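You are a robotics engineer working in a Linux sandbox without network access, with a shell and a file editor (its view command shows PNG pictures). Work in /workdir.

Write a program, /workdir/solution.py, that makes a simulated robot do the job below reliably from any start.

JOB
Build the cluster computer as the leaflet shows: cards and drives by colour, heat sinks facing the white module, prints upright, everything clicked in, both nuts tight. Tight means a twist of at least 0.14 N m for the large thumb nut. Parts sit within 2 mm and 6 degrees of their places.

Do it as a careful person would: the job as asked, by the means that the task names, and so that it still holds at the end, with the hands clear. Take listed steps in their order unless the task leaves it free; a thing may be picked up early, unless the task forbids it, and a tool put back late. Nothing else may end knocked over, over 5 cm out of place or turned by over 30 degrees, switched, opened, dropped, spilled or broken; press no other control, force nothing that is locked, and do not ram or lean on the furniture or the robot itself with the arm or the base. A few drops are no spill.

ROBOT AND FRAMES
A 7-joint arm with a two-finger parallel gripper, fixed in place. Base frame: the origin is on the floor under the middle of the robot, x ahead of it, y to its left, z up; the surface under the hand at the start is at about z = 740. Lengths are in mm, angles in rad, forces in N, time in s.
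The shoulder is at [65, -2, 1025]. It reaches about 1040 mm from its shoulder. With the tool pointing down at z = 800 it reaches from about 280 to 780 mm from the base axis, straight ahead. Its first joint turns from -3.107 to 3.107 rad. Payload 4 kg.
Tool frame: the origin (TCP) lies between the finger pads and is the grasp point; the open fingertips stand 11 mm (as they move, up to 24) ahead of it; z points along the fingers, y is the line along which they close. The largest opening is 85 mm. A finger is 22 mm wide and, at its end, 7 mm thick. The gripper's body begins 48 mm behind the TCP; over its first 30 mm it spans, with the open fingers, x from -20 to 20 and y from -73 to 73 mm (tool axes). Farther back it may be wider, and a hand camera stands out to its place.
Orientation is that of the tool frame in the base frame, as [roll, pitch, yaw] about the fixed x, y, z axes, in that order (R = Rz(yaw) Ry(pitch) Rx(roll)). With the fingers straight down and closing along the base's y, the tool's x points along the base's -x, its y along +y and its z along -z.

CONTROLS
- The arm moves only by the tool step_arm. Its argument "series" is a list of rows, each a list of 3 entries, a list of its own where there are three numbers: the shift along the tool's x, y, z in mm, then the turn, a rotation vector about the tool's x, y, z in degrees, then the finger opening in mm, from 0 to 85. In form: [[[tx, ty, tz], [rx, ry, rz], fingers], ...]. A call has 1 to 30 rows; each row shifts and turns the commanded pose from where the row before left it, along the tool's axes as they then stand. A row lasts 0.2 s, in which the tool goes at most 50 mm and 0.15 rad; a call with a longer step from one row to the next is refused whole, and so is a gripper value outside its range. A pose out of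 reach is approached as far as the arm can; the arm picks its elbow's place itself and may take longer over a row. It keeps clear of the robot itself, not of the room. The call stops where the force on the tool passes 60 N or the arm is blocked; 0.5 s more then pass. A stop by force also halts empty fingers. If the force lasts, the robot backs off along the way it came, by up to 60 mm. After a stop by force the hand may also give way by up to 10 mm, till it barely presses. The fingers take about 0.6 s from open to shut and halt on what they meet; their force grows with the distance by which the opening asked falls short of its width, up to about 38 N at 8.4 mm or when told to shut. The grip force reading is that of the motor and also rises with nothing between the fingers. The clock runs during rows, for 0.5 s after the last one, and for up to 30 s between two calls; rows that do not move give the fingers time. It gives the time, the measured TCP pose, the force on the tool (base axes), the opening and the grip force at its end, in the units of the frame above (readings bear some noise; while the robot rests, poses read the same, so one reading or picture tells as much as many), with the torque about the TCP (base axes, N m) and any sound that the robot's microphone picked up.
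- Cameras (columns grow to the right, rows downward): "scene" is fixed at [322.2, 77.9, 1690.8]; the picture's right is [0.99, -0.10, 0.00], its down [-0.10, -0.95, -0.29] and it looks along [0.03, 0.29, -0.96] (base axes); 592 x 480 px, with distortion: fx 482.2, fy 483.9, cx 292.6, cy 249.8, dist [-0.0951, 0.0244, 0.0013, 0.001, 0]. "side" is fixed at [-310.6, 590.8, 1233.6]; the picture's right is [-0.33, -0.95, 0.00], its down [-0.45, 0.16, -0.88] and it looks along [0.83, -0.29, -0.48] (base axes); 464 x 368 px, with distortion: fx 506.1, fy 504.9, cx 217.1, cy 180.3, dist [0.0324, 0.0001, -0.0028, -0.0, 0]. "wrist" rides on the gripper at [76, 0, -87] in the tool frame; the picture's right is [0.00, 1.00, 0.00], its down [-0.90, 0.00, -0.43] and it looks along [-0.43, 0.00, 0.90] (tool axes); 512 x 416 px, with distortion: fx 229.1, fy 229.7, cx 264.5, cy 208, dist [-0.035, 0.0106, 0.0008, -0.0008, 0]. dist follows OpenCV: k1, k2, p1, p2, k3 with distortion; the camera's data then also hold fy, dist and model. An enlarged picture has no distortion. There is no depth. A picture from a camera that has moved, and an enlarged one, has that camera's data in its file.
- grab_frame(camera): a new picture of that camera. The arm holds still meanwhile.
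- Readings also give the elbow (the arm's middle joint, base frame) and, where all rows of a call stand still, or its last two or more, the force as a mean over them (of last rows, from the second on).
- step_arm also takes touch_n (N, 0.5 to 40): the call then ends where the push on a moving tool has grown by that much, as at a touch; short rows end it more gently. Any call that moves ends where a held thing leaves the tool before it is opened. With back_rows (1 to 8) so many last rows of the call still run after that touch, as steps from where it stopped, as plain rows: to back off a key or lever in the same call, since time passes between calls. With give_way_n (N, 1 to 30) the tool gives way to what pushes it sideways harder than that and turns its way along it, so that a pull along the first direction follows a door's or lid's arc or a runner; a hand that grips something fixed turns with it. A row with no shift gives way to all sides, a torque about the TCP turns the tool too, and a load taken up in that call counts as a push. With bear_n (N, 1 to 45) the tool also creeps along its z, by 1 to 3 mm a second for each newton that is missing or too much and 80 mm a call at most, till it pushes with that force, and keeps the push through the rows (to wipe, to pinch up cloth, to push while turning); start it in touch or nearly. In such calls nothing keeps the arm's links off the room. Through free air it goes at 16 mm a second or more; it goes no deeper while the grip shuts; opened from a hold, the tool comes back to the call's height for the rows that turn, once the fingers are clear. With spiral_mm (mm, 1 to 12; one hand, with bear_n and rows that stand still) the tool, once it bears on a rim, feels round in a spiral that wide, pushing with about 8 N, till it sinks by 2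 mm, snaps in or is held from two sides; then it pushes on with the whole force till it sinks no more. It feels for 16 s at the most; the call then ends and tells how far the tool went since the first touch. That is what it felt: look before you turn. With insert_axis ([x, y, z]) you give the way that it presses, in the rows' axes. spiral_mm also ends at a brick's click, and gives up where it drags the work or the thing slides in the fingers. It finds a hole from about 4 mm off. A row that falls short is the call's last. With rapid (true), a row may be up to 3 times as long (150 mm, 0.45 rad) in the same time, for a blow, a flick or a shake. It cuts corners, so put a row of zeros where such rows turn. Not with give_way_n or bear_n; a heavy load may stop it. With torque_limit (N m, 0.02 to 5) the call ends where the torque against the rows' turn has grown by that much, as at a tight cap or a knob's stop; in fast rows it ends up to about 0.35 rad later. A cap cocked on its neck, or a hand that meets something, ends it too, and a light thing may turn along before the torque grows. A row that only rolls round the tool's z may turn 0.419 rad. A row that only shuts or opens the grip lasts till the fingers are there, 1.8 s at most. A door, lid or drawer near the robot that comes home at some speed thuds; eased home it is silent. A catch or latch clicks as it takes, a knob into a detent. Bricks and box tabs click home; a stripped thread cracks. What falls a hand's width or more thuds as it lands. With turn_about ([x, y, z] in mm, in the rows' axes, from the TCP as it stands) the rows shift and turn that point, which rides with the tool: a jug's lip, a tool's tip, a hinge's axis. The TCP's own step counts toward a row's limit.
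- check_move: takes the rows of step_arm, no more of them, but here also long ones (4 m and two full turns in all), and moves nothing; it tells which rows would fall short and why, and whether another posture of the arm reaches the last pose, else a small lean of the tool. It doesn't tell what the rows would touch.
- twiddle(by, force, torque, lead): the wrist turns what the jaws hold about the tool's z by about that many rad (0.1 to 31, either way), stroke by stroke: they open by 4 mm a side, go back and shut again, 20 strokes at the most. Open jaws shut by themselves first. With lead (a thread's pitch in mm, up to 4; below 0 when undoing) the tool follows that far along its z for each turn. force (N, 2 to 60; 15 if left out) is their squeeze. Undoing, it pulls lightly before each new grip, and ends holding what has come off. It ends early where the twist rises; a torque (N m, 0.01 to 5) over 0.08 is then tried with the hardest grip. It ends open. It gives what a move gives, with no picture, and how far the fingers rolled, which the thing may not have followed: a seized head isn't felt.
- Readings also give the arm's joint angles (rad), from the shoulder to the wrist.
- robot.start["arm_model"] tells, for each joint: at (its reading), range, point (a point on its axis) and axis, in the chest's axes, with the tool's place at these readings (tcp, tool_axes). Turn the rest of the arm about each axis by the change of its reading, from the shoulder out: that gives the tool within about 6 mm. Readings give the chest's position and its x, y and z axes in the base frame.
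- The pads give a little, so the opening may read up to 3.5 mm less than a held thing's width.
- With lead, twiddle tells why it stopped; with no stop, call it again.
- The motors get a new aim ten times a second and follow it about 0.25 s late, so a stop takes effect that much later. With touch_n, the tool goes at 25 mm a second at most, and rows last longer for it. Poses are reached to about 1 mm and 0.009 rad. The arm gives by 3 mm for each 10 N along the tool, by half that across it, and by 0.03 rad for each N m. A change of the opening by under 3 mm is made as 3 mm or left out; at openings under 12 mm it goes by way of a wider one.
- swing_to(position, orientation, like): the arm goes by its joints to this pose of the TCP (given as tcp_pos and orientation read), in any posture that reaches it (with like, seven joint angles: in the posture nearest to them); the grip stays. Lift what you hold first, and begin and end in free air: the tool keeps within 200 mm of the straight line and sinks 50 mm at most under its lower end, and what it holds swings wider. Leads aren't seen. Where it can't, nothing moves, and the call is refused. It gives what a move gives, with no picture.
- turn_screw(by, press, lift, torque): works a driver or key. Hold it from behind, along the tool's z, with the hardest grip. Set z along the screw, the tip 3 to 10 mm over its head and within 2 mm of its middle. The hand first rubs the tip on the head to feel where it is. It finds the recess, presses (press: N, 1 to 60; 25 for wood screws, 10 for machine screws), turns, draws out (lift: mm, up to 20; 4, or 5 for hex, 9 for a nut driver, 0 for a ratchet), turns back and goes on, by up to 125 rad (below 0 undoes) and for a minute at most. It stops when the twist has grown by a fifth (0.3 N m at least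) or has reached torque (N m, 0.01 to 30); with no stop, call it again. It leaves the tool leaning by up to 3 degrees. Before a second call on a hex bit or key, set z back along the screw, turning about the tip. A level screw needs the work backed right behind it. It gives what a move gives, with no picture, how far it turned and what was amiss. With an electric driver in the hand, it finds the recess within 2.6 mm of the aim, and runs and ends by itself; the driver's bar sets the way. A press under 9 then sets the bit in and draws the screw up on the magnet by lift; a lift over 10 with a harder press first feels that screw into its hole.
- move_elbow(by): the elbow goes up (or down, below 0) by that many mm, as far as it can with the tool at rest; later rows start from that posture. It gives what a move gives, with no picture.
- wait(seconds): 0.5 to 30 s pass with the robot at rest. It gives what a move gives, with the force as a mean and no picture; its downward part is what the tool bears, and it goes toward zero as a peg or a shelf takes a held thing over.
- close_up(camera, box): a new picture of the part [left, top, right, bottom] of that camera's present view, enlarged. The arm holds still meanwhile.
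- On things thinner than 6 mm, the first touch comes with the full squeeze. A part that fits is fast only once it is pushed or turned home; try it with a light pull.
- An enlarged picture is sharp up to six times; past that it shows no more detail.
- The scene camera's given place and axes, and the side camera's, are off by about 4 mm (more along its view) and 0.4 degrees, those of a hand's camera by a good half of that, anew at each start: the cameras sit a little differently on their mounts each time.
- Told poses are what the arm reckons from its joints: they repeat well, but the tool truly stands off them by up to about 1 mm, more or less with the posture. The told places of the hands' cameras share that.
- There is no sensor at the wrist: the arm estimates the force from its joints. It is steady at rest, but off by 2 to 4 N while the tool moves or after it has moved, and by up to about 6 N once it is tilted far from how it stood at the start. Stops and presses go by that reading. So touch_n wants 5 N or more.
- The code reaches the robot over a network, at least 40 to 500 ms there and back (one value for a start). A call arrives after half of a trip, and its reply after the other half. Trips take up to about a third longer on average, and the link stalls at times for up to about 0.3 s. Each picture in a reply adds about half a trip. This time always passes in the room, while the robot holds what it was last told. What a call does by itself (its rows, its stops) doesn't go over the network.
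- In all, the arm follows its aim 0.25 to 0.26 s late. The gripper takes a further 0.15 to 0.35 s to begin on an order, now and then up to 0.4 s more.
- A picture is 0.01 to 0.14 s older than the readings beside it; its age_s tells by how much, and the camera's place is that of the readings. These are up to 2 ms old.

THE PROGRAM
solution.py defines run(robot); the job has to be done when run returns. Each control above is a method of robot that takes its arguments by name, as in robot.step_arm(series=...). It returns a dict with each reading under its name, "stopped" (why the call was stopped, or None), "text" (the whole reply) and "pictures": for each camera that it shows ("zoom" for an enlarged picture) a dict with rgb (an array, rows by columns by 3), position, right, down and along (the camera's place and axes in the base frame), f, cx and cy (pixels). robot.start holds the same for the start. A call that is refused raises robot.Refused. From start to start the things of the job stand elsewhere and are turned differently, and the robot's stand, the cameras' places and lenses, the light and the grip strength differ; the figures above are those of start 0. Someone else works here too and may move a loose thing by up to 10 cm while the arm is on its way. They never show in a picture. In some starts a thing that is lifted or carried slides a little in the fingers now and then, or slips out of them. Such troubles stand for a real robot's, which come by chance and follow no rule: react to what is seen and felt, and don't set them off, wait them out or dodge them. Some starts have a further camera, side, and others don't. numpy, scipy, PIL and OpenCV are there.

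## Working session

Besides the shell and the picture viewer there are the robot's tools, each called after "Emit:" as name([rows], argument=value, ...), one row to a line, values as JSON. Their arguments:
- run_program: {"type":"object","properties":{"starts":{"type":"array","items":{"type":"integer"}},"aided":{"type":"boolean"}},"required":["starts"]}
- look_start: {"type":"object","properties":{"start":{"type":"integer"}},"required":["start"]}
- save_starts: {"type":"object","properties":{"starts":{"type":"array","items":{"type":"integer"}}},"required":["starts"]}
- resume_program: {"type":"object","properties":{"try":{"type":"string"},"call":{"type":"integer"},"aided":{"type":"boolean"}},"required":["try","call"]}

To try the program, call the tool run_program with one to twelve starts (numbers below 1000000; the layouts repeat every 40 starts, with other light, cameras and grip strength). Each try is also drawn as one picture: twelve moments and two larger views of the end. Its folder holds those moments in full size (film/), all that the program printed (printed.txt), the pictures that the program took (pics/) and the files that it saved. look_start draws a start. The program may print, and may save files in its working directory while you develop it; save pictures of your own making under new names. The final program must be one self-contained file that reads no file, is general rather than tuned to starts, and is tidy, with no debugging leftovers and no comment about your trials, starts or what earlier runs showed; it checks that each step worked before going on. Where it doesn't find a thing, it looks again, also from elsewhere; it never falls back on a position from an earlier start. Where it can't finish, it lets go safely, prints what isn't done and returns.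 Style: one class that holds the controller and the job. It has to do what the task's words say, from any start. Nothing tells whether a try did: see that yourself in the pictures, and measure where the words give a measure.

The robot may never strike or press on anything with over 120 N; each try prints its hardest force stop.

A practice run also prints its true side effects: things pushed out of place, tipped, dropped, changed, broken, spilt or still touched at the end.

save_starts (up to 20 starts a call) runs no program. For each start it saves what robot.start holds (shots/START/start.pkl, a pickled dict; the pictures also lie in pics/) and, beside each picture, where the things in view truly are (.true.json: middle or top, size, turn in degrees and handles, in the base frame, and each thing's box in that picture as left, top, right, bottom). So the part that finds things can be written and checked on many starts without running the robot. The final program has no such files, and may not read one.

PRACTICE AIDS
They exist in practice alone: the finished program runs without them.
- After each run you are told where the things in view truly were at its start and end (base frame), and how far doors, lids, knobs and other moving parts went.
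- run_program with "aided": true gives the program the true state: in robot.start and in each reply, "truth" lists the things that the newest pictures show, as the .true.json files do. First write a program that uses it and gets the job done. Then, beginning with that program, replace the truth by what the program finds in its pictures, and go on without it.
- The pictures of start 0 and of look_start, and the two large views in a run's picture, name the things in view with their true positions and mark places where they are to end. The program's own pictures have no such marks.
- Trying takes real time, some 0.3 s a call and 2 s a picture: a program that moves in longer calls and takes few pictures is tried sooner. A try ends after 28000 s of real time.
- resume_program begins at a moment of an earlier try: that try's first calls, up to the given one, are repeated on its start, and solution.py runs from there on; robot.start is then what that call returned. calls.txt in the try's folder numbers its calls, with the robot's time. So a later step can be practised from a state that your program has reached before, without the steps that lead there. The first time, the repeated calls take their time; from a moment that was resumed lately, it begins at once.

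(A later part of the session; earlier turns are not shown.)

Emit:
run_program(starts=[400,402,405,406,407,408,410,412,413,415,416,417], aided=true)

```text
start 400: the program ran to its end; ended at 703 s after 389 calls; force stops 0; side effects: none; picture: runs/029_start400/film.png
truly, at the start (base frame, mm): cluster chassis middle [410.0, 380.0, 789.0], turned -37.0 degrees; cream card guide middle [370.0, 590.0, 760.0], turned -34.0 degrees; cream card guide middle [417.0, 625.0, 760.0], turned -53.0 degrees; cooling fan middle [581.0, 449.0, 765.0], turned 153.0 degrees; silver pillar middle [480.0, 526.0, 785.0], turned -31.0 degrees; silver pillar middle [517.0, 504.0, 785.0], turned -31.0 degrees; black top plate middle [361.0, 217.0, 754.0], turned -39.0 degrees; green backplane middle [208.0, 372.0, 758.0], turned 160.0 degrees; orange power module middle [532.0, 217.0, 754.0], turned 60.0 degrees; white network module middle [518.0, 138.0, 754.0], turned 94.0 degrees; red compute card middle [268.0, 486.0, 782.0], turned -42.0 degrees; red flash drive middle [569.0, 284.0, 763.0], turned -42.0 degrees; yellow compute card middle [223.0, 527.0, 782.0], turned -42.0 degrees; yellow flash drive middle [617.0, 242.0, 763.0], turned -42.0 degrees; green compute card middle [290.0, 466.0, 782.0], turned -42.0 degrees; green flash drive middle [545.0, 306.0, 763.0], turned -42.0 degrees
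truly, at the end (base frame, mm): cluster chassis middle [410.0, 380.0, 789.0], turned -37.0 degrees; cream card guide middle [426.0, 400.0, 769.0], turned -37.0 degrees; cream card guide middle [383.0, 344.0, 769.0], turned 143.0 degrees; cooling fan middle [438.0, 416.0, 774.0], turned 143.0 degrees; silver pillar middle [481.0, 527.0, 785.0], turned -30.0 degrees; silver pillar middle [519.0, 506.0, 785.0], turned -32.0 degrees; black top plate middle [361.0, 217.0, 754.0], turned -39.0 degrees; green backplane middle [404.0, 372.0, 761.0], turned -37.0 degrees; orange power module middle [351.0, 413.0, 771.0], turned -38.0 degrees; white network module middle [458.0, 332.0, 771.0], turned -37.0 degrees; red compute card middle [375.0, 395.0, 798.0], turned -37.0 degrees; red flash drive middle [569.0, 284.0, 763.0], turned -42.0 degrees; yellow compute card middle [396.0, 378.0, 798.0], turned -37.0 degrees; yellow flash drive middle [617.0, 242.0, 763.0], turned -42.0 degrees; green compute card middle [416.0, 363.0, 798.0], turned -37.0 degrees; green flash drive middle [545.0, 306.0, 763.0], turned -42.0 degrees
pillar: it has slid too far in the fingers
pillar: it has slid too far in the fingers
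pillar: it has slid too far in the fingers
pillar: it has slid too far in the fingers
pillar: it has slid too far in the fingers
pillar: it has slid too far in the fingers
Stopping: the pillar could not be built in.
Not built in: pillar, pillar, plate, nut, nut, blue drive, green drive, yellow drive, red drive.

start 402: the program ran to its end; ended at 791 s after 384 calls; force stops 0; side effects: none; picture: runs/029_start402/film.png
truly, at the start (base frame, mm): cluster chassis middle [249.0, 486.0, 789.0], turned -45.0 degrees; cream card guide middle [174.0, 679.0, 760.0], turned -64.0 degrees; cream card guide middle [247.0, 845.0, 760.0], turned -115.0 degrees; cooling fan middle [471.0, 441.0, 765.0], turned -21.0 degrees; silver pillar middle [261.0, 614.0, 785.0], turned -30.0 degrees; silver pillar middle [300.0, 592.0, 785.0], turned -30.0 degrees; black top plate middle [213.0, 315.0, 754.0], turned -39.0 degrees; green backplane middle [-11.0, 536.0, 758.0], turned -46.0 degrees; orange power module middle [312.0, 348.0, 754.0], turned 113.0 degrees; white network module middle [391.0, 331.0, 754.0], turned -80.0 degrees; red compute card middle [97.0, 613.0, 782.0], turned -65.0 degrees; red flash drive middle [420.0, 404.0, 763.0], turned -52.0 degrees; yellow compute card middle [71.0, 667.0, 782.0], turned -65.0 degrees; yellow flash drive middle [460.0, 354.0, 763.0], turned -52.0 degrees; green compute card middle [109.0, 586.0, 782.0], turned -65.0 degrees; green flash drive middle [400.0, 429.0, 763.0], turned -52.0 degrees
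truly, at the end (base frame, mm): cluster chassis middle [249.0, 486.0, 789.0], turned -45.0 degrees; cream card guide middle [267.0, 504.0, 769.0], turned -45.0 degrees; cream card guide middle [217.0, 454.0, 769.0], turned 135.0 degrees; cooling fan middle [282.0, 519.0, 774.0], turned -46.0 degrees; silver pillar middle [262.0, 614.0, 785.0], turned -30.0 degrees; silver pillar middle [300.0, 592.0, 785.0], turned -26.0 degrees; black top plate middle [213.0, 315.0, 754.0], turned -39.0 degrees; green backplane middle [242.0, 479.0, 761.0], turned -45.0 degrees; orange power module middle [195.0, 527.0, 771.0], turned -45.0 degrees; white network module middle [290.0, 432.0, 771.0], turned -45.0 degrees; red compute card middle [216.0, 506.0, 798.0], turned -46.0 degrees; red flash drive middle [420.0, 404.0, 763.0], turned -52.0 degrees; yellow compute card middle [234.0, 487.0, 798.0], turned -45.0 degrees; yellow flash drive middle [460.0, 354.0, 763.0], turned -52.0 degrees; green compute card middle [253.0, 469.0, 800.0], turned -45.0 degrees; green flash drive middle [400.0, 429.0, 763.0], turned -52.0 degrees
pillar: it has slid too far in the fingers
pillar: it has slid too far in the fingers
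pillar: it has slid too far in the fingers
pillar: it has slid too far in the fingers
pillar: it has slid too far in the fingers
pillar: it has slid too far in the fingers
Stopping: the pillar could not be built in.
Not built in: pillar, pillar, plate, nut, nut, blue drive, green drive, yellow drive, red drive.

start 405: the program ran to its end; ended at 670 s after 377 calls; force stops 0; side effects: none; picture: runs/029_start405/film.png
truly, at the start (base frame, mm): cluster chassis middle [347.0, 393.0, 789.0], turned -49.0 degrees; cream card guide middle [261.0, 579.0, 760.0], turned -60.0 degrees; cream card guide middle [297.0, 637.0, 760.0], turned -55.0 degrees; cooling fan middle [600.0, 344.0, 765.0], turned 109.0 degrees; silver pillar middle [375.0, 548.0, 785.0], turned -63.0 degrees; silver pillar middle [395.0, 509.0, 785.0], turned -63.0 degrees; black top plate middle [327.0, 205.0, 754.0], turned -55.0 degrees; green backplane middle [105.0, 409.0, 757.0], turned -16.0 degrees; orange power module middle [469.0, 198.0, 754.0], turned -48.0 degrees; white network module middle [466.0, 133.0, 754.0], turned -141.0 degrees; red compute card middle [195.0, 511.0, 782.0], turned -46.0 degrees; red flash drive middle [503.0, 275.0, 763.0], turned -66.0 degrees; yellow compute card middle [153.0, 554.0, 782.0], turned -46.0 degrees; yellow flash drive middle [529.0, 216.0, 763.0], turned -66.0 degrees; green compute card middle [216.0, 489.0, 782.0], turned -46.0 degrees; green flash drive middle [490.0, 304.0, 763.0], turned -66.0 degrees
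truly, at the end (base frame, mm): cluster chassis middle [347.0, 393.0, 789.0], turned -49.0 degrees; cream card guide middle [313.0, 363.0, 769.0], turned 131.0 degrees; cream card guide middle [366.0, 409.0, 769.0], turned -49.0 degrees; cooling fan middle [382.0, 423.0, 774.0], turned 131.0 degrees; silver pillar middle [374.0, 546.0, 785.0], turned -69.0 degrees; silver pillar middle [395.0, 508.0, 785.0], turned -61.0 degrees; black top plate middle [327.0, 205.0, 754.0], turned -55.0 degrees; green backplane middle [339.0, 386.0, 761.0], turned -49.0 degrees; orange power module middle [296.0, 437.0, 772.0], turned -49.0 degrees; white network module middle [383.0, 336.0, 771.0], turned -49.0 degrees; red compute card middle [316.0, 414.0, 798.0], turned -49.0 degrees; red flash drive middle [503.0, 275.0, 763.0], turned -66.0 degrees; yellow compute card middle [332.0, 395.0, 798.0], turned -49.0 degrees; yellow flash drive middle [529.0, 216.0, 763.0], turned -66.0 degrees; green compute card middle [349.0, 375.0, 798.0], turned -49.0 degrees; green flash drive middle [490.0, 304.0, 763.0], turned -66.0 degrees
white module: it is not where it was seen
pillar: it has slid too far in the fingers
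pillar: it has slid too far in the fingers
pillar: it has slid too far in the fingers
pillar: it has slid too far in the fingers
pillar: it has slid too far in the fingers
pillar: it has slid too far in the fingers
Stopping: the pillar could not be built in.
Not built in: pillar, pillar, plate, nut, nut, blue drive, green drive, yellow drive, red drive.

start 406: the program ran to its end; ended at 1441 s after 503 calls; force stops 0; side effects: none; picture: runs/029_start406/film.png
truly, at the start (base frame, mm): cluster chassis middle [269.0, 439.0, 789.0], turned -46.0 degrees; cream card guide middle [183.0, 644.0, 760.0], turned -54.0 degrees; cream card guide middle [231.0, 696.0, 760.0], turned 140.0 degrees; cooling fan middle [504.0, 456.0, 765.0], turned -114.0 degrees; silver pillar middle [304.0, 614.0, 785.0], turned -77.0 degrees; silver pillar middle [314.0, 572.0, 785.0], turned -77.0 degrees; black top plate middle [271.0, 231.0, 754.0], turned -40.0 degrees; green backplane middle [93.0, 428.0, 758.0], turned 128.0 degrees; orange power module middle [362.0, 260.0, 754.0], turned -21.0 degrees; white network module middle [421.0, 246.0, 754.0], turned -148.0 degrees; red compute card middle [127.0, 557.0, 782.0], turned -38.0 degrees; red flash drive middle [436.0, 346.0, 763.0], turned -38.0 degrees; yellow compute card middle [80.0, 594.0, 782.0], turned -38.0 degrees; yellow flash drive middle [487.0, 307.0, 763.0], turned -38.0 degrees; green compute card middle [151.0, 539.0, 782.0], turned -38.0 degrees; green flash drive middle [411.0, 366.0, 763.0], turned -38.0 degrees
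truly, at the end (base frame, mm): cluster chassis middle [269.0, 439.0, 789.0], turned -46.0 degrees; cream card guide middle [287.0, 456.0, 769.0], turned -46.0 degrees; cream card guide middle [236.0, 407.0, 769.0], turned 134.0 degrees; cooling fan middle [504.0, 456.0, 765.0], turned -114.0 degrees; silver pillar middle [304.0, 614.0, 785.0], turned -77.0 degrees; silver pillar middle [314.0, 572.0, 785.0], turned -77.0 degrees; black top plate middle [271.0, 231.0, 754.0], turned -40.0 degrees; green backplane middle [262.0, 432.0, 761.0], turned -46.0 degrees; orange power module middle [215.0, 480.0, 771.0], turned -46.0 degrees; white network module middle [309.0, 384.0, 772.0], turned -46.0 degrees; red compute card middle [127.0, 557.0, 782.0], turned -38.0 degrees; red flash drive middle [436.0, 346.0, 763.0], turned -38.0 degrees; yellow compute card middle [80.0, 594.0, 782.0], turned -38.0 degrees; yellow flash drive middle [487.0, 307.0, 763.0], turned -38.0 degrees; green compute card middle [151.0, 539.0, 782.0], turned -38.0 degrees; green flash drive middle [411.0, 366.0, 763.0], turned -38.0 degrees
white module: it would not go into its seat
fan: it is not where it was seen
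fan: it is not where it was seen
fan: it is not where it was seen
fan: the arm was held up on its way
fan: it is not where it was seen
fan: the hand has no room to take it
fan: the hand has no room to take it
fan: the hand has no room to take it
fan: the hand has no room to take it
fan: the hand has no room to take it
fan: the hand has no room to take it
Stopping: the fan could not be built in.
Not built in: fan, blue card, green card, yellow card, red card, pillar, pillar, plate, nut, nut, blue drive, green drive, yellow drive, red drive.

start 407: the program ran to its end; ended at 1086 s after 487 calls; force stops 0; side effects: none; picture: runs/029_start407/film.png
truly, at the start (base frame, mm): cluster chassis middle [406.0, 385.0, 789.0], turned -44.0 degrees; cream card guide middle [321.0, 573.0, 760.0], turned -35.0 degrees; cream card guide middle [369.0, 646.0, 760.0], turned -59.0 degrees; cooling fan middle [671.0, 300.0, 765.0], turned 22.0 degrees; silver pillar middle [483.0, 487.0, 785.0], turned -45.0 degrees; silver pillar middle [515.0, 456.0, 785.0], turned -45.0 degrees; black top plate middle [353.0, 213.0, 754.0], turned -44.0 degrees; green backplane middle [173.0, 432.0, 756.0], turned 137.0 degrees; orange power module middle [441.0, 224.0, 754.0], turned -43.0 degrees; white network module middle [519.0, 192.0, 754.0], turned -39.0 degrees; red compute card middle [273.0, 515.0, 782.0], turned -47.0 degrees; red flash drive middle [557.0, 275.0, 763.0], turned -53.0 degrees; yellow compute card middle [232.0, 559.0, 782.0], turned -47.0 degrees; yellow flash drive middle [595.0, 224.0, 763.0], turned -53.0 degrees; green compute card middle [294.0, 493.0, 782.0], turned -47.0 degrees; green flash drive middle [537.0, 301.0,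 763.0], turned -53.0 degrees
truly, at the end (base frame, mm): cluster chassis middle [404.0, 384.0, 789.0], turned -44.0 degrees; cream card guide middle [373.0, 351.0, 769.0], turned 137.0 degrees; cream card guide middle [422.0, 403.0, 769.0], turned -44.0 degrees; cooling fan middle [545.0, 350.0, 754.0], turned -22.0 degrees; silver pillar middle [483.0, 487.0, 785.0], turned -45.0 degrees; silver pillar middle [515.0, 456.0, 785.0], turned -45.0 degrees; black top plate middle [353.0, 213.0, 754.0], turned -44.0 degrees; green backplane middle [398.0, 377.0, 761.0], turned -44.0 degrees; orange power module middle [349.0, 423.0, 772.0], turned -44.0 degrees; white network module middle [446.0, 331.0, 771.0], turned -43.0 degrees; red compute card middle [273.0, 515.0, 782.0], turned -47.0 degrees; red flash drive middle [557.0, 275.0, 763.0], turned -53.0 degrees; yellow compute card middle [232.0, 559.0, 782.0], turned -47.0 degrees; yellow flash drive middle [595.0, 224.0, 763.0], turned -53.0 degrees; green compute card middle [294.0, 493.0, 782.0], turned -47.0 degrees; green flash drive middle [537.0, 301.0, 763.0], turned -53.0 degrees
white module: it would not go into its seat
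fan: it slipped out of the fingers
fan: it is nowhere to be seen
fan: it is not where it was seen
fan: it is nowhere to be seen
fan: it is not where it was seen
fan: it is not where it was seen
fan: the arm was held up on its way
fan: it is nowhere to be seen
Stopping: the fan could not be built in.
Not built in: fan, blue card, green card, yellow card, red card, pillar, pillar, plate, nut, nut, blue drive, green drive, yellow drive, red drive.

start 408: the program ran to its end; ended at 646 s after 375 calls; force stops 0; side effects: none; picture: runs/029_start408/film.png
truly, at the start (base frame, mm): cluster chassis middle [390.0, 345.0, 789.0], turned -45.0 degrees; cream card guide middle [286.0, 548.0, 760.0], turned -33.0 degrees; cream card guide middle [431.0, 547.0, 760.0], turned -48.0 degrees; cooling fan middle [598.0, 334.0, 765.0], turned -28.0 degrees; silver pillar middle [382.0, 534.0, 785.0], turned -41.0 degrees; silver pillar middle [415.0, 505.0, 785.0], turned -41.0 degrees; black top plate middle [381.0, 138.0, 754.0], turned -41.0 degrees; green backplane middle [213.0, 319.0, 758.0], turned 144.0 degrees; orange power module middle [470.0, 208.0, 754.0], turned -21.0 degrees; white network module middle [501.0, 163.0, 754.0], turned -52.0 degrees; red compute card middle [244.0, 472.0, 782.0], turned -40.0 degrees; red flash drive middle [542.0, 236.0, 763.0], turned -45.0 degrees; yellow compute card middle [198.0, 511.0, 782.0], turned -40.0 degrees; yellow flash drive middle [587.0, 191.0, 763.0], turned -45.0 degrees; green compute card middle [267.0, 453.0, 782.0], turned -40.0 degrees; green flash drive middle [519.0, 259.0, 763.0], turned -45.0 degrees
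truly, at the end (base frame, mm): cluster chassis middle [390.0, 345.0, 789.0], turned -45.0 degrees; cream card guide middle [358.0, 313.0, 769.0], turned 135.0 degrees; cream card guide middle [408.0, 363.0, 769.0], turned -45.0 degrees; cooling fan middle [423.0, 377.0, 774.0], turned -45.0 degrees; silver pillar middle [381.0, 535.0, 785.0], turned -40.0 degrees; silver pillar middle [415.0, 508.0, 785.0], turned -41.0 degrees; black top plate middle [381.0, 138.0, 754.0], turned -41.0 degrees; green backplane middle [383.0, 338.0, 761.0], turned -45.0 degrees; orange power module middle [336.0, 385.0, 771.0], turned -45.0 degrees; white network module middle [431.0, 291.0, 771.0], turned -45.0 degrees; red compute card middle [357.0, 364.0, 798.0], turned -45.0 degrees; red flash drive middle [542.0, 236.0, 763.0], turned -45.0 degrees; yellow compute card middle [376.0, 345.0, 798.0], turned -45.0 degrees; yellow flash drive middle [587.0, 191.0, 763.0], turned -45.0 degrees; green compute card middle [394.0, 327.0, 798.0], turned -45.0 degrees; green flash drive middle [519.0, 259.0, 763.0], turned -45.0 degrees
pillar: it has slid too far in the fingers
pillar: it has slid too far in the fingers
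pillar: it has slid too far in the fingers
pillar: it has slid too far in the fingers
pillar: it has slid too far in the fingers
pillar: it has slid too far in the fingers
Stopping: the pillar could not be built in.
Not built in: pillar, pillar, plate, nut, nut, blue drive, green drive, yellow drive, red drive.

start 410: the program ran to its end; ended at 712 s after 378 calls; force stops 0; side effects: none; picture: runs/029_start410/film.png
truly, at the start (base frame, mm): cluster chassis middle [378.0, 342.0, 789.0], turned -47.0 degrees; cream card guide middle [370.0, 555.0, 760.0], turned -54.0 degrees; cream card guide middle [131.0, 405.0, 760.0], turned 39.0 degrees; cooling fan middle [606.0, 310.0, 765.0], turned -99.0 degrees; silver pillar middle [463.0, 451.0, 785.0], turned -42.0 degrees; silver pillar middle [496.0, 421.0, 785.0], turned -42.0 degrees; black top plate middle [380.0, 165.0, 754.0], turned -45.0 degrees; green backplane middle [235.0, 289.0, 757.0], turned 110.0 degrees; orange power module middle [484.0, 217.0, 754.0], turned 130.0 degrees; white network module middle [542.0, 136.0, 754.0], turned 50.0 degrees; red compute card middle [286.0, 496.0, 782.0], turned -42.0 degrees; red flash drive middle [542.0, 236.0, 763.0], turned -45.0 degrees; yellow compute card middle [241.0, 536.0, 782.0], turned -42.0 degrees; yellow flash drive middle [587.0, 191.0, 763.0], turned -45.0 degrees; green compute card middle [308.0, 476.0, 782.0], turned -42.0 degrees; green flash drive middle [519.0, 259.0, 763.0], turned -45.0 degrees
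truly, at the end (base frame, mm): cluster chassis middle [378.0, 341.0, 789.0], turned -47.0 degrees; cream card guide middle [397.0, 358.0, 769.0], turned -47.0 degrees; cream card guide middle [345.0, 311.0, 769.0], turned 133.0 degrees; cooling fan middle [412.0, 373.0, 774.0], turned -47.0 degrees; silver pillar middle [464.0, 451.0, 785.0], turned -42.0 degrees; silver pillar middle [497.0, 421.0, 785.0], turned -41.0 degrees; black top plate middle [380.0, 165.0, 754.0], turned -45.0 degrees; green backplane middle [371.0, 335.0, 761.0], turned -47.0 degrees; orange power module middle [326.0, 384.0, 771.0], turned -47.0 degrees; white network module middle [416.0, 286.0, 771.0], turned -47.0 degrees; red compute card middle [346.0, 362.0, 798.0], turned -47.0 degrees; red flash drive middle [542.0, 236.0, 763.0], turned -45.0 degrees; yellow compute card middle [363.0, 343.0, 798.0], turned -47.0 degrees; yellow flash drive middle [587.0, 191.0, 763.0], turned -45.0 degrees; green compute card middle [381.0, 324.0, 798.0], turned -47.0 degrees; green flash drive middle [519.0, 259.0, 763.0], turned -45.0 degrees
pillar: it has slid too far in the fingers
pillar: it has slid too far in the fingers
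pillar: it has slid too far in the fingers
pillar: it has slid too far in the fingers
pillar: it has slid too far in the fingers
pillar: it has slid too far in the fingers
Stopping: the pillar could not be built in.
Not built in: pillar, pillar, plate, nut, nut, blue drive, green drive, yellow drive, red drive.

start 412: the program ran to its end; ended at 753 s after 368 calls; force stops 0; side effects: none; picture: runs/029_start412/film.png
truly, at the start (base frame, mm): cluster chassis middle [341.0, 443.0, 789.0], turned -52.0 degrees; cream card guide middle [243.0, 673.0, 760.0], turned -53.0 degrees; cream card guide middle [140.0, 388.0, 760.0], turned -56.0 degrees; cooling fan middle [535.0, 239.0, 765.0], turned -12.0 degrees; silver pillar middle [387.0, 597.0, 785.0], turned -59.0 degrees; silver pillar middle [409.0, 559.0, 785.0], turned -59.0 degrees; black top plate middle [345.0, 233.0, 754.0], turned -55.0 degrees; green backplane middle [164.0, 451.0, 758.0], turned -45.0 degrees; orange power module middle [490.0, 451.0, 754.0], turned -39.0 degrees; white network module middle [417.0, 277.0, 754.0], turned 125.0 degrees; red compute card middle [203.0, 601.0, 782.0], turned -37.0 degrees; red flash drive middle [524.0, 373.0, 763.0], turned -36.0 degrees; yellow compute card middle [155.0, 637.0, 782.0], turned -37.0 degrees; yellow flash drive middle [576.0, 335.0, 763.0], turned -36.0 degrees; green compute card middle [227.0, 583.0, 782.0], turned -37.0 degrees; green flash drive middle [498.0, 391.0, 763.0], turned -36.0 degrees
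truly, at the end (base frame, mm): cluster chassis middle [340.0, 441.0, 789.0], turned -52.0 degrees; cream card guide middle [304.0, 414.0, 769.0], turned 128.0 degrees; cream card guide middle [360.0, 457.0, 769.0], turned -52.0 degrees; cooling fan middle [376.0, 470.0, 774.0], turned -53.0 degrees; silver pillar middle [388.0, 597.0, 785.0], turned -58.0 degrees; silver pillar middle [412.0, 560.0, 785.0], turned -68.0 degrees; black top plate middle [345.0, 233.0, 754.0], turned -55.0 degrees; green backplane middle [332.0, 435.0, 761.0], turned -52.0 degrees; orange power module middle [292.0, 488.0, 772.0], turned -53.0 degrees; white network module middle [373.0, 382.0, 772.0], turned -52.0 degrees; red compute card middle [309.0, 466.0, 798.0], turned -52.0 degrees; red flash drive middle [524.0, 373.0, 763.0], turned -36.0 degrees; yellow compute card middle [326.0, 445.0, 798.0], turned -52.0 degrees; yellow flash drive middle [576.0, 335.0, 763.0], turned -36.0 degrees; green compute card middle [341.0, 423.0, 798.0], turned -52.0 degrees; green flash drive middle [498.0, 391.0, 763.0], turned -36.0 degrees
pillar: it has slid too far in the fingers
pillar: it has slid too far in the fingers
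pillar: it has slid too far in the fingers
pillar: it has slid too far in the fingers
pillar: it has slid too far in the fingers
pillar: it has slid too far in the fingers
Stopping: the pillar could not be built in.
Not built in: pillar, pillar, plate, nut, nut, blue drive, green drive, yellow drive, red drive.

start 413: the program ran to its end; ended at 769 s after 417 calls; force stops 0; side effects: none; picture: runs/029_start413/film.png
truly, at the start (base frame, mm): cluster chassis middle [476.0, 428.0, 789.0], turned -39.0 degrees; cream card guide middle [371.0, 607.0, 760.0], turned -43.0 degrees; cream card guide middle [421.0, 676.0, 760.0], turned -100.0 degrees; cooling fan middle [708.0, 381.0, 765.0], turned 83.0 degrees; silver pillar middle [511.0, 550.0, 785.0], turned -55.0 degrees; silver pillar middle [536.0, 514.0, 785.0], turned -55.0 degrees; black top plate middle [438.0, 225.0, 754.0], turned -49.0 degrees; green backplane middle [285.0, 376.0, 758.0], turned -43.0 degrees; orange power module middle [519.0, 261.0, 754.0], turned -155.0 degrees; white network module middle [584.0, 218.0, 754.0], turned -99.0 degrees; red compute card middle [300.0, 501.0, 782.0], turned -49.0 degrees; red flash drive middle [597.0, 301.0, 763.0], turned -43.0 degrees; yellow compute card middle [260.0, 547.0, 782.0], turned -49.0 degrees; yellow flash drive middle [644.0, 257.0, 763.0], turned -43.0 degrees; green compute card middle [319.0, 479.0, 782.0], turned -49.0 degrees; green flash drive middle [574.0, 322.0, 763.0], turned -43.0 degrees
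truly, at the end (base frame, mm): cluster chassis middle [476.0, 428.0, 789.0], turned -39.0 degrees; cream card guide middle [492.0, 448.0, 769.0], turned -39.0 degrees; cream card guide middle [447.0, 393.0, 769.0], turned 141.0 degrees; cooling fan middle [708.0, 381.0, 765.0], turned 83.0 degrees; silver pillar middle [511.0, 551.0, 785.0], turned -52.0 degrees; silver pillar middle [536.0, 515.0, 785.0], turned -55.0 degrees; black top plate middle [438.0, 225.0, 754.0], turned -49.0 degrees; green backplane middle [469.0, 421.0, 761.0], turned -39.0 degrees; orange power module middle [417.0, 463.0, 771.0], turned -39.0 degrees; white network module middle [522.0, 379.0, 771.0], turned -39.0 degrees; red compute card middle [441.0, 444.0, 798.0], turned -39.0 degrees; red flash drive middle [597.0, 301.0, 763.0], turned -43.0 degrees; yellow compute card middle [461.0, 427.0, 798.0], turned -38.0 degrees; yellow flash drive middle [644.0, 257.0, 763.0], turned -43.0 degrees; green compute card middle [481.0, 411.0, 798.0], turned -38.0 degrees; green flash drive middle [574.0, 322.0, 763.0], turned -43.0 degrees
fan: it is not where it was seen
fan: it is not where it was seen
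fan: the hand has no room to take it
pillar: it has slid too far in the fingers
pillar: it has slid too far in the fingers
pillar: it has slid too far in the fingers
pillar: it has slid too far in the fingers
pillar: it has slid too far in the fingers
pillar: it has slid too far in the fingers
Stopping: the pillar could not be built in.
Not built in: pillar, pillar, plate, nut, nut, blue drive, green drive, yellow drive, red drive.

start 415: the program ran to its end; ended at 649 s after 389 calls; force stops 0; side effects: none; picture: runs/029_start415/film.png
truly, at the start (base frame, mm): cluster chassis middle [473.0, 128.0, 789.0], turned -87.0 degrees; cream card guide middle [558.0, 277.0, 760.0], turned -11.0 degrees; cream card guide middle [579.0, 366.0, 760.0], turned 12.0 degrees; cooling fan middle [610.0, -36.0, 765.0], turned -165.0 degrees; silver pillar middle [582.0, 200.0, 785.0], turned -82.0 degrees; silver pillar middle [588.0, 156.0, 785.0], turned -82.0 degrees; black top plate middle [359.0, 68.0, 754.0], turned -87.0 degrees; green backplane middle [291.0, 327.0, 758.0], turned -51.0 degrees; orange power module middle [370.0, -72.0, 754.0], turned -17.0 degrees; white network module middle [458.0, -89.0, 754.0], turned 172.0 degrees; red compute card middle [443.0, 327.0, 782.0], turned -79.0 degrees; red flash drive middle [525.0, -64.0, 763.0], turned -87.0 degrees; yellow compute card middle [432.0, 386.0, 782.0], turned -79.0 degrees; yellow flash drive middle [529.0, -128.0, 763.0], turned -87.0 degrees; green compute card middle [449.0, 298.0, 782.0], turned -79.0 degrees; green flash drive middle [524.0, -32.0, 763.0], turned -87.0 degrees
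truly, at the end (base frame, mm): cluster chassis middle [473.0, 127.0, 789.0], turned -87.0 degrees; cream card guide middle [498.0, 128.0, 769.0], turned -87.0 degrees; cream card guide middle [427.0, 124.0, 769.0], turned 93.0 degrees; cooling fan middle [518.0, 129.0, 774.0], turned 93.0 degrees; silver pillar middle [582.0, 200.0, 785.0], turned -83.0 degrees; silver pillar middle [587.0, 156.0, 785.0], turned -83.0 degrees; black top plate middle [359.0, 68.0, 754.0], turned -87.0 degrees; green backplane middle [463.0, 126.0, 761.0], turned -87.0 degrees; orange power module middle [459.0, 193.0, 771.0], turned -87.0 degrees; white network module middle [466.0, 59.0, 771.0], turned -87.0 degrees; red compute card middle [461.0, 163.0, 798.0], turned -87.0 degrees; red flash drive middle [525.0, -64.0, 763.0], turned -87.0 degrees; yellow compute card middle [462.0, 137.0, 798.0], turned -87.0 degrees; yellow flash drive middle [529.0, -128.0, 763.0], turned -87.0 degrees; green compute card middle [464.0, 112.0, 798.0], turned -87.0 degrees; green flash drive middle [524.0, -32.0, 763.0], turned -87.0 degrees
orange module: it would not go into its seat
pillar: it has slid too far in the fingers
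pillar: it has slid too far in the fingers
pillar: it has slid too far in the fingers
pillar: it has slid too far in the fingers
pillar: it has slid too far in the fingers
pillar: it has slid too far in the fingers
Stopping: the pillar could not be built in.
Not built in: pillar, pillar, plate, nut, nut, blue drive, green drive, yellow drive, red drive.

start 416: the program ran to its end; ended at 761 s after 377 calls; force stops 0; side effects: none; picture: runs/029_start416/film.png
truly, at the start (base frame, mm): cluster chassis middle [354.0, 364.0, 789.0], turned -43.0 degrees; cream card guide middle [151.0, 588.0, 760.0], turned -132.0 degrees; cream card guide middle [250.0, 547.0, 760.0], turned 140.0 degrees; cooling fan middle [535.0, 349.0, 765.0], turned -39.0 degrees; silver pillar middle [340.0, 521.0, 785.0], turned -28.0 degrees; silver pillar middle [379.0, 501.0, 785.0], turned -28.0 degrees; black top plate middle [343.0, 182.0, 754.0], turned -50.0 degrees; green backplane middle [165.0, 327.0, 758.0], turned -42.0 degrees; orange power module middle [423.0, 227.0, 754.0], turned 122.0 degrees; white network module middle [473.0, 170.0, 754.0], turned 119.0 degrees; red compute card middle [196.0, 478.0, 782.0], turned -63.0 degrees; red flash drive middle [506.0, 275.0, 763.0], turned -30.0 degrees; yellow compute card middle [169.0, 532.0, 782.0], turned -63.0 degrees; yellow flash drive middle [562.0, 244.0, 763.0], turned -30.0 degrees; green compute card middle [209.0, 452.0, 782.0], turned -63.0 degrees; green flash drive middle [478.0, 291.0, 763.0], turned -30.0 degrees
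truly, at the end (base frame, mm): cluster chassis middle [354.0, 363.0, 789.0], turned -43.0 degrees; cream card guide middle [323.0, 330.0, 769.0], turned 137.0 degrees; cream card guide middle [372.0, 381.0, 769.0], turned -43.0 degrees; cooling fan middle [385.0, 397.0, 774.0], turned -43.0 degrees; silver pillar middle [341.0, 521.0, 785.0], turned -23.0 degrees; silver pillar middle [380.0, 501.0, 785.0], turned -27.0 degrees; black top plate middle [343.0, 182.0, 754.0], turned -50.0 degrees; green backplane middle [347.0, 356.0, 761.0], turned -43.0 degrees; orange power module middle [298.0, 402.0, 771.0], turned -43.0 degrees; white network module middle [397.0, 311.0, 771.0], turned -43.0 degrees; red compute card middle [320.0, 381.0, 798.0], turned -44.0 degrees; red flash drive middle [506.0, 275.0, 763.0], turned -30.0 degrees; yellow compute card middle [339.0, 364.0, 798.0], turned -43.0 degrees; yellow flash drive middle [562.0, 244.0, 763.0], turned -30.0 degrees; green compute card middle [358.0, 346.0, 798.0], turned -43.0 degrees; green flash drive middle [478.0, 291.0, 763.0], turned -30.0 degrees
pillar: it has slid too far in the fingers
pillar: it has slid too far in the fingers
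pillar: it has slid too far in the fingers
pillar: it has slid too far in the fingers
pillar: it has slid too far in the fingers
pillar: it has slid too far in the fingers
Stopping: the pillar could not be built in.
Not built in: pillar, pillar, plate, nut, nut, blue drive, green drive, yellow drive, red drive.

start 417: the program ran to its end; ended at 915 s after 419 calls; force stops 0; side effects: none; picture: runs/029_start417/film.png
truly, at the start (base frame, mm): cluster chassis middle [371.0, 451.0, 789.0], turned -49.0 degrees; cream card guide middle [260.0, 661.0, 760.0], turned 137.0 degrees; cream card guide middle [328.0, 667.0, 760.0], turned 145.0 degrees; cooling fan middle [565.0, 372.0, 765.0], turned 94.0 degrees; silver pillar middle [444.0, 610.0, 785.0], turned -46.0 degrees; silver pillar middle [474.0, 578.0, 785.0], turned -46.0 degrees; black top plate middle [304.0, 279.0, 754.0], turned -41.0 degrees; green backplane middle [112.0, 476.0, 755.0], turned 133.0 degrees; orange power module middle [467.0, 269.0, 754.0], turned 102.0 degrees; white network module middle [428.0, 162.0, 754.0], turned -30.0 degrees; red compute card middle [200.0, 558.0, 782.0], turned -58.0 degrees; red flash drive middle [503.0, 338.0, 763.0], turned -47.0 degrees; yellow compute card middle [168.0, 609.0, 782.0], turned -58.0 degrees; yellow flash drive middle [546.0, 291.0, 763.0], turned -47.0 degrees; green compute card middle [215.0, 532.0, 782.0], turned -58.0 degrees; green flash drive middle [481.0, 361.0, 763.0], turned -47.0 degrees
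truly, at the end (base frame, mm): cluster chassis middle [371.0, 452.0, 789.0], turned -50.0 degrees; cream card guide middle [391.0, 468.0, 769.0], turned -50.0 degrees; cream card guide middle [337.0, 422.0, 769.0], turned 130.0 degrees; cooling fan middle [407.0, 482.0, 774.0], turned 131.0 degrees; silver pillar middle [445.0, 608.0, 785.0], turned -47.0 degrees; silver pillar middle [475.0, 576.0, 785.0], turned -39.0 degrees; black top plate middle [304.0, 279.0, 754.0], turned -41.0 degrees; green backplane middle [364.0, 445.0, 761.0], turned -50.0 degrees; orange power module middle [321.0, 496.0, 771.0], turned -49.0 degrees; white network module middle [407.0, 394.0, 771.0], turned -50.0 degrees; red compute card middle [340.0, 473.0, 798.0], turned -50.0 degrees; red flash drive middle [503.0, 338.0, 763.0], turned -47.0 degrees; yellow compute card middle [357.0, 454.0, 798.0], turned -50.0 degrees; yellow flash drive middle [546.0, 291.0, 763.0], turned -47.0 degrees; green compute card middle [374.0, 434.0, 798.0], turned -50.0 degrees; green flash drive middle [481.0, 361.0, 763.0], turned -47.0 degrees
orange module: it would not go into its seat
pillar: it has slid too far in the fingers
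pillar: it has slid too far in the fingers
pillar: it has slid too far in the fingers
pillar: it has slid too far in the fingers
pillar: it has slid too far in the fingers
pillar: it has slid too far in the fingers
Stopping: the pillar could not be built in.
Not built in: pillar, pillar, plate, nut, nut, blue drive, green drive, yellow drive, red drive.
```

```bash
cd /workdir; for s in 406 413; do echo "#### $s"; grep -E "search fan|unknown" runs/029_start$s/log.txt | head -5 | cut -c1-200; awk '/===== 5 fan/{on=1} /===== 6/{on=0} on' runs/029_start$s/log.txt | grep -vE "^  #[0-9]+ move" | head -40 | cut -c1-230; done
```

```text
#### 406
    search fan 0.80 (0.80/0.99) [503. 455.  66.] | 0.71 (0.71/0.88) [284. 216. 139.] | 0.53 (0.53/0.96) [222. 180. 136.]
  leaflets [array([492.9, 595.9, 738.7, -36.6,  59.8])] unknown ['plate']
    search fan 0.46 (0.46/0.88) [291. 247. 138.] | 0.46 (0.46/0.95) [271. 263. 136.] | 0.43 (0.43/0.99) [268. 222. 139.]
    search fan 0.57 (0.57/0.94) [626. 161. 136.] | 0.45 (0.45/0.92) [306. 204. 140.] | 0.36 (0.36/0.71) [679. 344. 130.]
  leaflets [array([492.9, 595.9, 738.7, -36.6,  59.8])] unknown []
===== 5 fan
    plan 50 [-0.    0.   48.83] cost 0.00 gap 60.0 [  0.77 310.08 789.29   0.    -0.     0.09] 0.3s along [ 0. -0. -1.] 
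    confirm pic158 step [-3.33  3.86  0.01 -0.    0.01 -0.16] sup 0.39 match 0.82 n 46 at [284.  221.3 740.5 -40.9   0.2]
!!! #158 fan: it is not where it was seen
== saved c158 at call 158 t=304.8 real 481 cpu 39 joints [0.771, 0.354, 0.016, 2.236, -0.019, 0.55, 0.115]
    search fan 0.46 (0.46/0.88) [291. 247. 138.] | 0.46 (0.46/0.95) [271. 263. 136.] | 0.43 (0.43/0.99) [268. 222. 139.]
survey
    search fan 0.57 (0.57/0.94) [626. 161. 136.] | 0.45 (0.45/0.92) [306. 204. 140.] | 0.36 (0.36/0.71) [679. 344. 130.]
    search plate 0.74 (0.74/1.00) [270. 231. 139.] | 0.31 (0.31/0.79) [168. 222.  50.] | 0.28 (0.28/0.76) [ 58. 321. 134.]
  leaflets [array([492.9, 595.9, 738.7, -36.6,  59.8])] unknown []
    plan 50 [-0.    0.   48.83] cost 0.00 gap 60.0 [  0.28 589.3  788.72  -0.     0.     0.52] 0.4s along [ 0. -0. -1.] 
    confirm pic186 step [ 5.17  3.15 -0.02  0.01  0.   -0.21] sup 0.24 match 0.58 n 28 at [632.1 159.9 739.9 -44.4   0.1]
!!! #186 fan: it is not where it was seen
== saved c186 at call 186 t=347.5 real 545 cpu 50 joints [0.236, 0.845, -0.077, 1.232, 0.063, 1.066, 0.476]
    search fan 0.52 (0.52/0.85) [560. 233. 132.] | 0.41 (0.41/0.74) [646. 146. 136.] | 0.35 (0.35/0.86) [563. 254.  50.]
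    plan 50 [-0.    0.   48.83] cost 0.00 gap 60.0 [  0.44 553.01 788.32  -0.     0.     0.3 ] 0.2s along [ 0. -0. -1.] 
    confirm pic196 step [-5.64  5.05 -0.01 -0.    0.02 -7.41] sup 0.24 match 0.79 n 28 at [560.2 240.3 739.5 -55.5   0.2]
!!! #196 fan: it is not where it was seen
== saved c196 at call 196 t=362.4 real 564 cpu 51 joints [0.422, 0.768, -0.023, 1.395, 0.021, 0.986, 0.286]
    fallen pics 200-207 8s 0.50 (0.50/1.00) [564. 254. 768.] up [-0.21 -0.96  0.18] | 0.48 (0.45/0.98) [558. 256. 750.] up [ 0. -1. -0.] | 0.48 (0.48/1.00) [652. 158. 754.] up [-0.    1.   -0.05] TRUE [([504.0, 456.0, 765.0], 0, -
    fallen pics 209-213 6s 0.49 (0.49/0.98) [558. 253. 754.] up [ 0.01  1.   -0.02] | 0.44 (0.44/0.98) [558. 253. 754.] up [-0.01 -1.   -0.01] | 0.36 (0.36/1.00) [564. 253. 765.] up [-0.19 -0.98  0.03] TRUE [([504.0, 456.0, 765.0]
    fallen pics 216-220 6s 0.45 (0.41/0.98) [653. 159. 750.] up [-0.  1. -0.] | 0.44 (0.41/0.98) [653. 159. 750.] up [ 0. -1. -0.] | 0.34 (0.34/0.98) [652. 158. 755.] up [ 0.   -1.   -0.03] TRUE [([504.0, 456.0, 765.0], 0, -114.0)
    fallen pics 222-226 7s 0.42 (0.44/0.81) [766. 285. 758.] up [-0.08 -1.   -0.02] | 0.42 (0.44/0.81) [766. 285. 758.] up [ 0.08  1.   -0.02] | 0.34 (0.37/0.78) [706. 345. 757.] up [ 0.   -1.    0.01] TRUE [([504.0, 456.0, 765.0]
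    fallen pics 229-233 7s 0.53 (0.53/0.98) [557. 253. 754.] up [-0.02 -1.    0.03] | 0.53 (0.53/0.98) [557. 253. 754.] up [0.02 1.   0.03] | 0.45 (0.45/0.98) [558. 253. 754.] up [ 0.03  1.   -0.01] TRUE [([504.0, 456.0, 765.0], 0
    fallen pics 235-251 16s 0.63 (0.59/1.00) [-58. 171. 765.] up [-0. -0.  1.] | 0.58 (0.58/0.86) [147. 257. 766.] up [-0.11  0.03  0.99] | 0.47 (0.47/1.00) [134. 200. 773.] up [-0.31 -0.89  0.34] TRUE [([504.0, 456.0, 765.0], 0, 
  #252 says out of reach, approached as far as the arm can: row 14 (row 14: the arm would meet the robot's body; short by 11.0 mm and 0.017 rad)
!!! #252 fan: the arm was held up on its way
== saved c252 at call 252 t=519.9 real 759 cpu 103 joints [1.522, 0.024, -0.323, 2.258, 0.007, 0.866, -1.574]
    fallen pics 256-272 19s 0.62 (0.57/0.96) [101. 607. 765.] up [ 0. -0.  1.] | 0.53 (0.53/0.91) [556. 253. 755.] up [-0.09  0.99  0.04] | 0.52 (0.52/0.93) [ 39. 300. 779.] up [0.3  0.83 0.48] TRUE [([504.0, 456.0, 765.0], 0, -11
    fallen pics 274-278 7s 0.62 (0.58/0.99) [ 81. 580. 750.] up [ 0. -1.  0.] | 0.62 (0.58/0.99) [ 81. 580. 750.] up [-0.  1.  0.] | 0.60 (0.56/0.99) [ 81. 580. 750.] up [ 0.  1. -0.] TRUE [([504.0, 456.0, 765.0], 0, -114.0)]
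    fallen pics 281-285 9s 0.49 (0.49/0.97) [558. 253. 755.] up [ 0. -1. -0.] | 0.49 (0.49/0.97) [558. 253. 755.] up [-0.01  1.   -0.  ] | 0.38 (0.38/1.00) [563. 255. 760.] up [-0.07  1.   -0.04] TRUE [([504.0, 456.0, 765.0], 0, -
    fallen pics 287-291 7s 0.22 (0.25/0.74) [ -6. 216. 779.] up [0.31 0.26 0.91] | 0.19 (0.19/0.79) [ -7. 216. 781.] up [-0.27 -0.24  0.93] | 0.19 (0.22/0.67) [ 94. 225. 750.] up [-0.  1. -0.] TRUE [([504.0, 456.0, 765.0], 0, -114
    fallen pics 294-298 8s 0.37 (0.37/0.91) [144. 176. 762.] up [ 0.38 -0.92 -0.08] | 0.28 (0.28/0.91) [144. 177. 762.] up [-0.08  0.92  0.38] | 0.28 (0.28/0.91) [144. 177. 762.] up [ 0.08 -0.92  0.38] TRUE [([504.0, 456.0, 765.0]
    plan 50 [ 0.   -8.91 51.44] cost 0.50 gap 60 [  2.   382.18 758.98  -0.93  -0.48  -1.09] 14.4s along [-0.    0.5  -0.87] STAGE [390. 263. 765.] up [0. 0. 1.] lean 30
    confirm pic318 step [ 0.75 -0.02 -0.04  0.   -0.93 -0.  ] sup 0.51 match 1.00 n 41 at [ 95.9 599.8 750.1 143.   90. ]
!!! #318 fan: it is not where it was seen
== saved c318 at call 318 t=694.2 real 1208 cpu 168 joints [1.766, 0.962, -0.332, 2.059, 1.997, 1.223, -2.861]
    fallen pics 322-329 12s 0.64 (0.59/0.99) [ 93. 596. 750.] up [0. 1. 0.] | 0.63 (0.59/0.99) [ 93. 596. 750.] up [ 0. -1.  0.] | 0.52 (0.56/0.79) [-35. 756. 760.] up [-0.18  0.98  0.11] TRUE [([504.0, 456.0, 765.0], 0, -114.0)]
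    fallen pics 331-335 10s 0.66 (0.61/1.00) [ 91. 592. 750.] up [-0. -1. -0.] | 0.62 (0.57/1.00) [ 91. 592. 750.] up [0. 1. 0.] | 0.62 (0.57/1.00) [ 91. 592. 750.] up [-0. -1.  0.] TRUE [([504.0, 456.0, 765.0], 0, -114.0)]
    fallen pics 338-342 11s 0.49 (0.47/0.82) [-39. 757. 750.] up [0. 1. 0.] | 0.49 (0.47/0.82) [-39. 757. 750.] up [-0. -1.  0.] | 0.45 (0.43/0.82) [-39. 757. 750.] up [ 0.  1. -0.] TRUE [([504.0, 456.0, 765.0], 0, -114.0)]
#### 413
    search fan 0.72 (0.72/0.99) [707. 381.  84.] | 0.60 (0.60/0.92) [447. 206. 132.] | 0.58 (0.58/0.99) [152. 360.  94.]
  leaflets [array([643.2, 562.7, 739.7, -41.6,  59.9]), array([236.4, 914.2, 740.2, -44.5,  60. ])] unknown []
    search fan 0.49 (0.49/0.91) [435. 218. 132.] | 0.45 (0.45/0.91) [396. 257. 130.] | 0.45 (0.45/1.00) [487. 181.  40.]
    search fan 0.47 (0.47/0.92) [442. 203. 132.] | 0.44 (0.44/0.94) [394. 259. 130.] | 0.43 (0.43/0.85) [442. 257. 128.]
    search fan 0.56 (0.56/0.99) [149. 313.  86.] | 0.55 (0.55/0.93) [506. 458. 140.] | 0.42 (0.42/1.00) [244. 251.  44.]
===== 5 fan
    plan 50 [ 0.   -0.   48.83] cost 0.00 gap 60.0 [  0.49 438.   789.04   0.    -0.     0.24] 0.6s along [-0.  0. -1.] 
    confirm pic149 step [ 2.99 -5.5  -0.17  0.    0.01 -0.51] sup 0.54 match 0.94 n 46 at [449.4 212.3 740.1 131.    0.3]
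    confirm pic152 step [-0.5   2.47  0.12 -0.01 -0.01  0.51] sup 0.25 match 0.45 n 22 at [447.9 210.3 740.2 131.5   0.3]
!!! #152 fan: it is not where it was seen
== saved c152 at call 152 t=257.0 real 423 cpu 42 joints [0.286, 0.695, -0.304, 1.854, 0.323, 0.637, -0.068]
    search fan 0.49 (0.49/0.91) [435. 218. 132.] | 0.45 (0.45/0.91) [396. 257. 130.] | 0.45 (0.45/1.00) [487. 181.  40.]
    plan 50 [ 0.   -0.   48.83] cost 0.00 gap 60.0 [  0.53 433.74 788.91  -0.    -0.     0.2 ] 0.2s along [-0.  0. -1.] 
    confirm pic162 step [-2.5  -6.36 -0.1   0.01 -0.   -0.29] sup 0.42 match 0.94 n 36 at [441.4 220.5 740.  131.3   0.1]
!!! #162 fan: it is not where it was seen
== saved c162 at call 162 t=270.5 real 440 cpu 43 joints [0.291, 0.578, -0.335, 1.834, 0.262, 0.773, -0.038]
    search fan 0.47 (0.47/0.92) [442. 203. 132.] | 0.44 (0.44/0.94) [394. 259. 130.] | 0.43 (0.43/0.85) [442. 257. 128.]
survey
    search fan 0.56 (0.56/0.99) [149. 313.  86.] | 0.55 (0.55/0.93) [506. 458. 140.] | 0.42 (0.42/1.00) [244. 251.  44.]
  leaflets [array([643.2, 562.7, 739.7, -41.6,  59.9]), array([236.4, 914.2, 740.2, -44.5,  60. ])] unknown []
!!! #188 fan: the hand has no room to take it
== saved c188 at call 188 t=298.3 real 491 cpu 54 joints [0.274, 0.628, -0.499, 1.026, 0.278, 1.546, -0.185]
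    fit[<genexpr>] pic192 step [ 0.18 -0.32  0.94  0.64  0.21 -0.21] sup 0.54 n 49 at [504.2 463.9 750.  -39.2   0.7]
    fit[<genexpr>] pic192 step [ 0.18 -0.29  0.79  0.59  0.21 -0.21] sup 0.54 n 49 at [504.2 463.9 750.2 -39.2   0.6]
    fit[height_in_seat] pic193 step [ 0.08 -0.03 -0.17  0.1   0.05 -0.12] sup 0.55 n 50 at [504.2 463.9 750.  -39.3   0.7]
    height in seat 0.9 clicked False
== saved 6 at call 193 t=313.3 real 503 cpu 54 joints [0.637, 0.976, -0.492, 0.831, 0.41, 1.41, -0.188]
```

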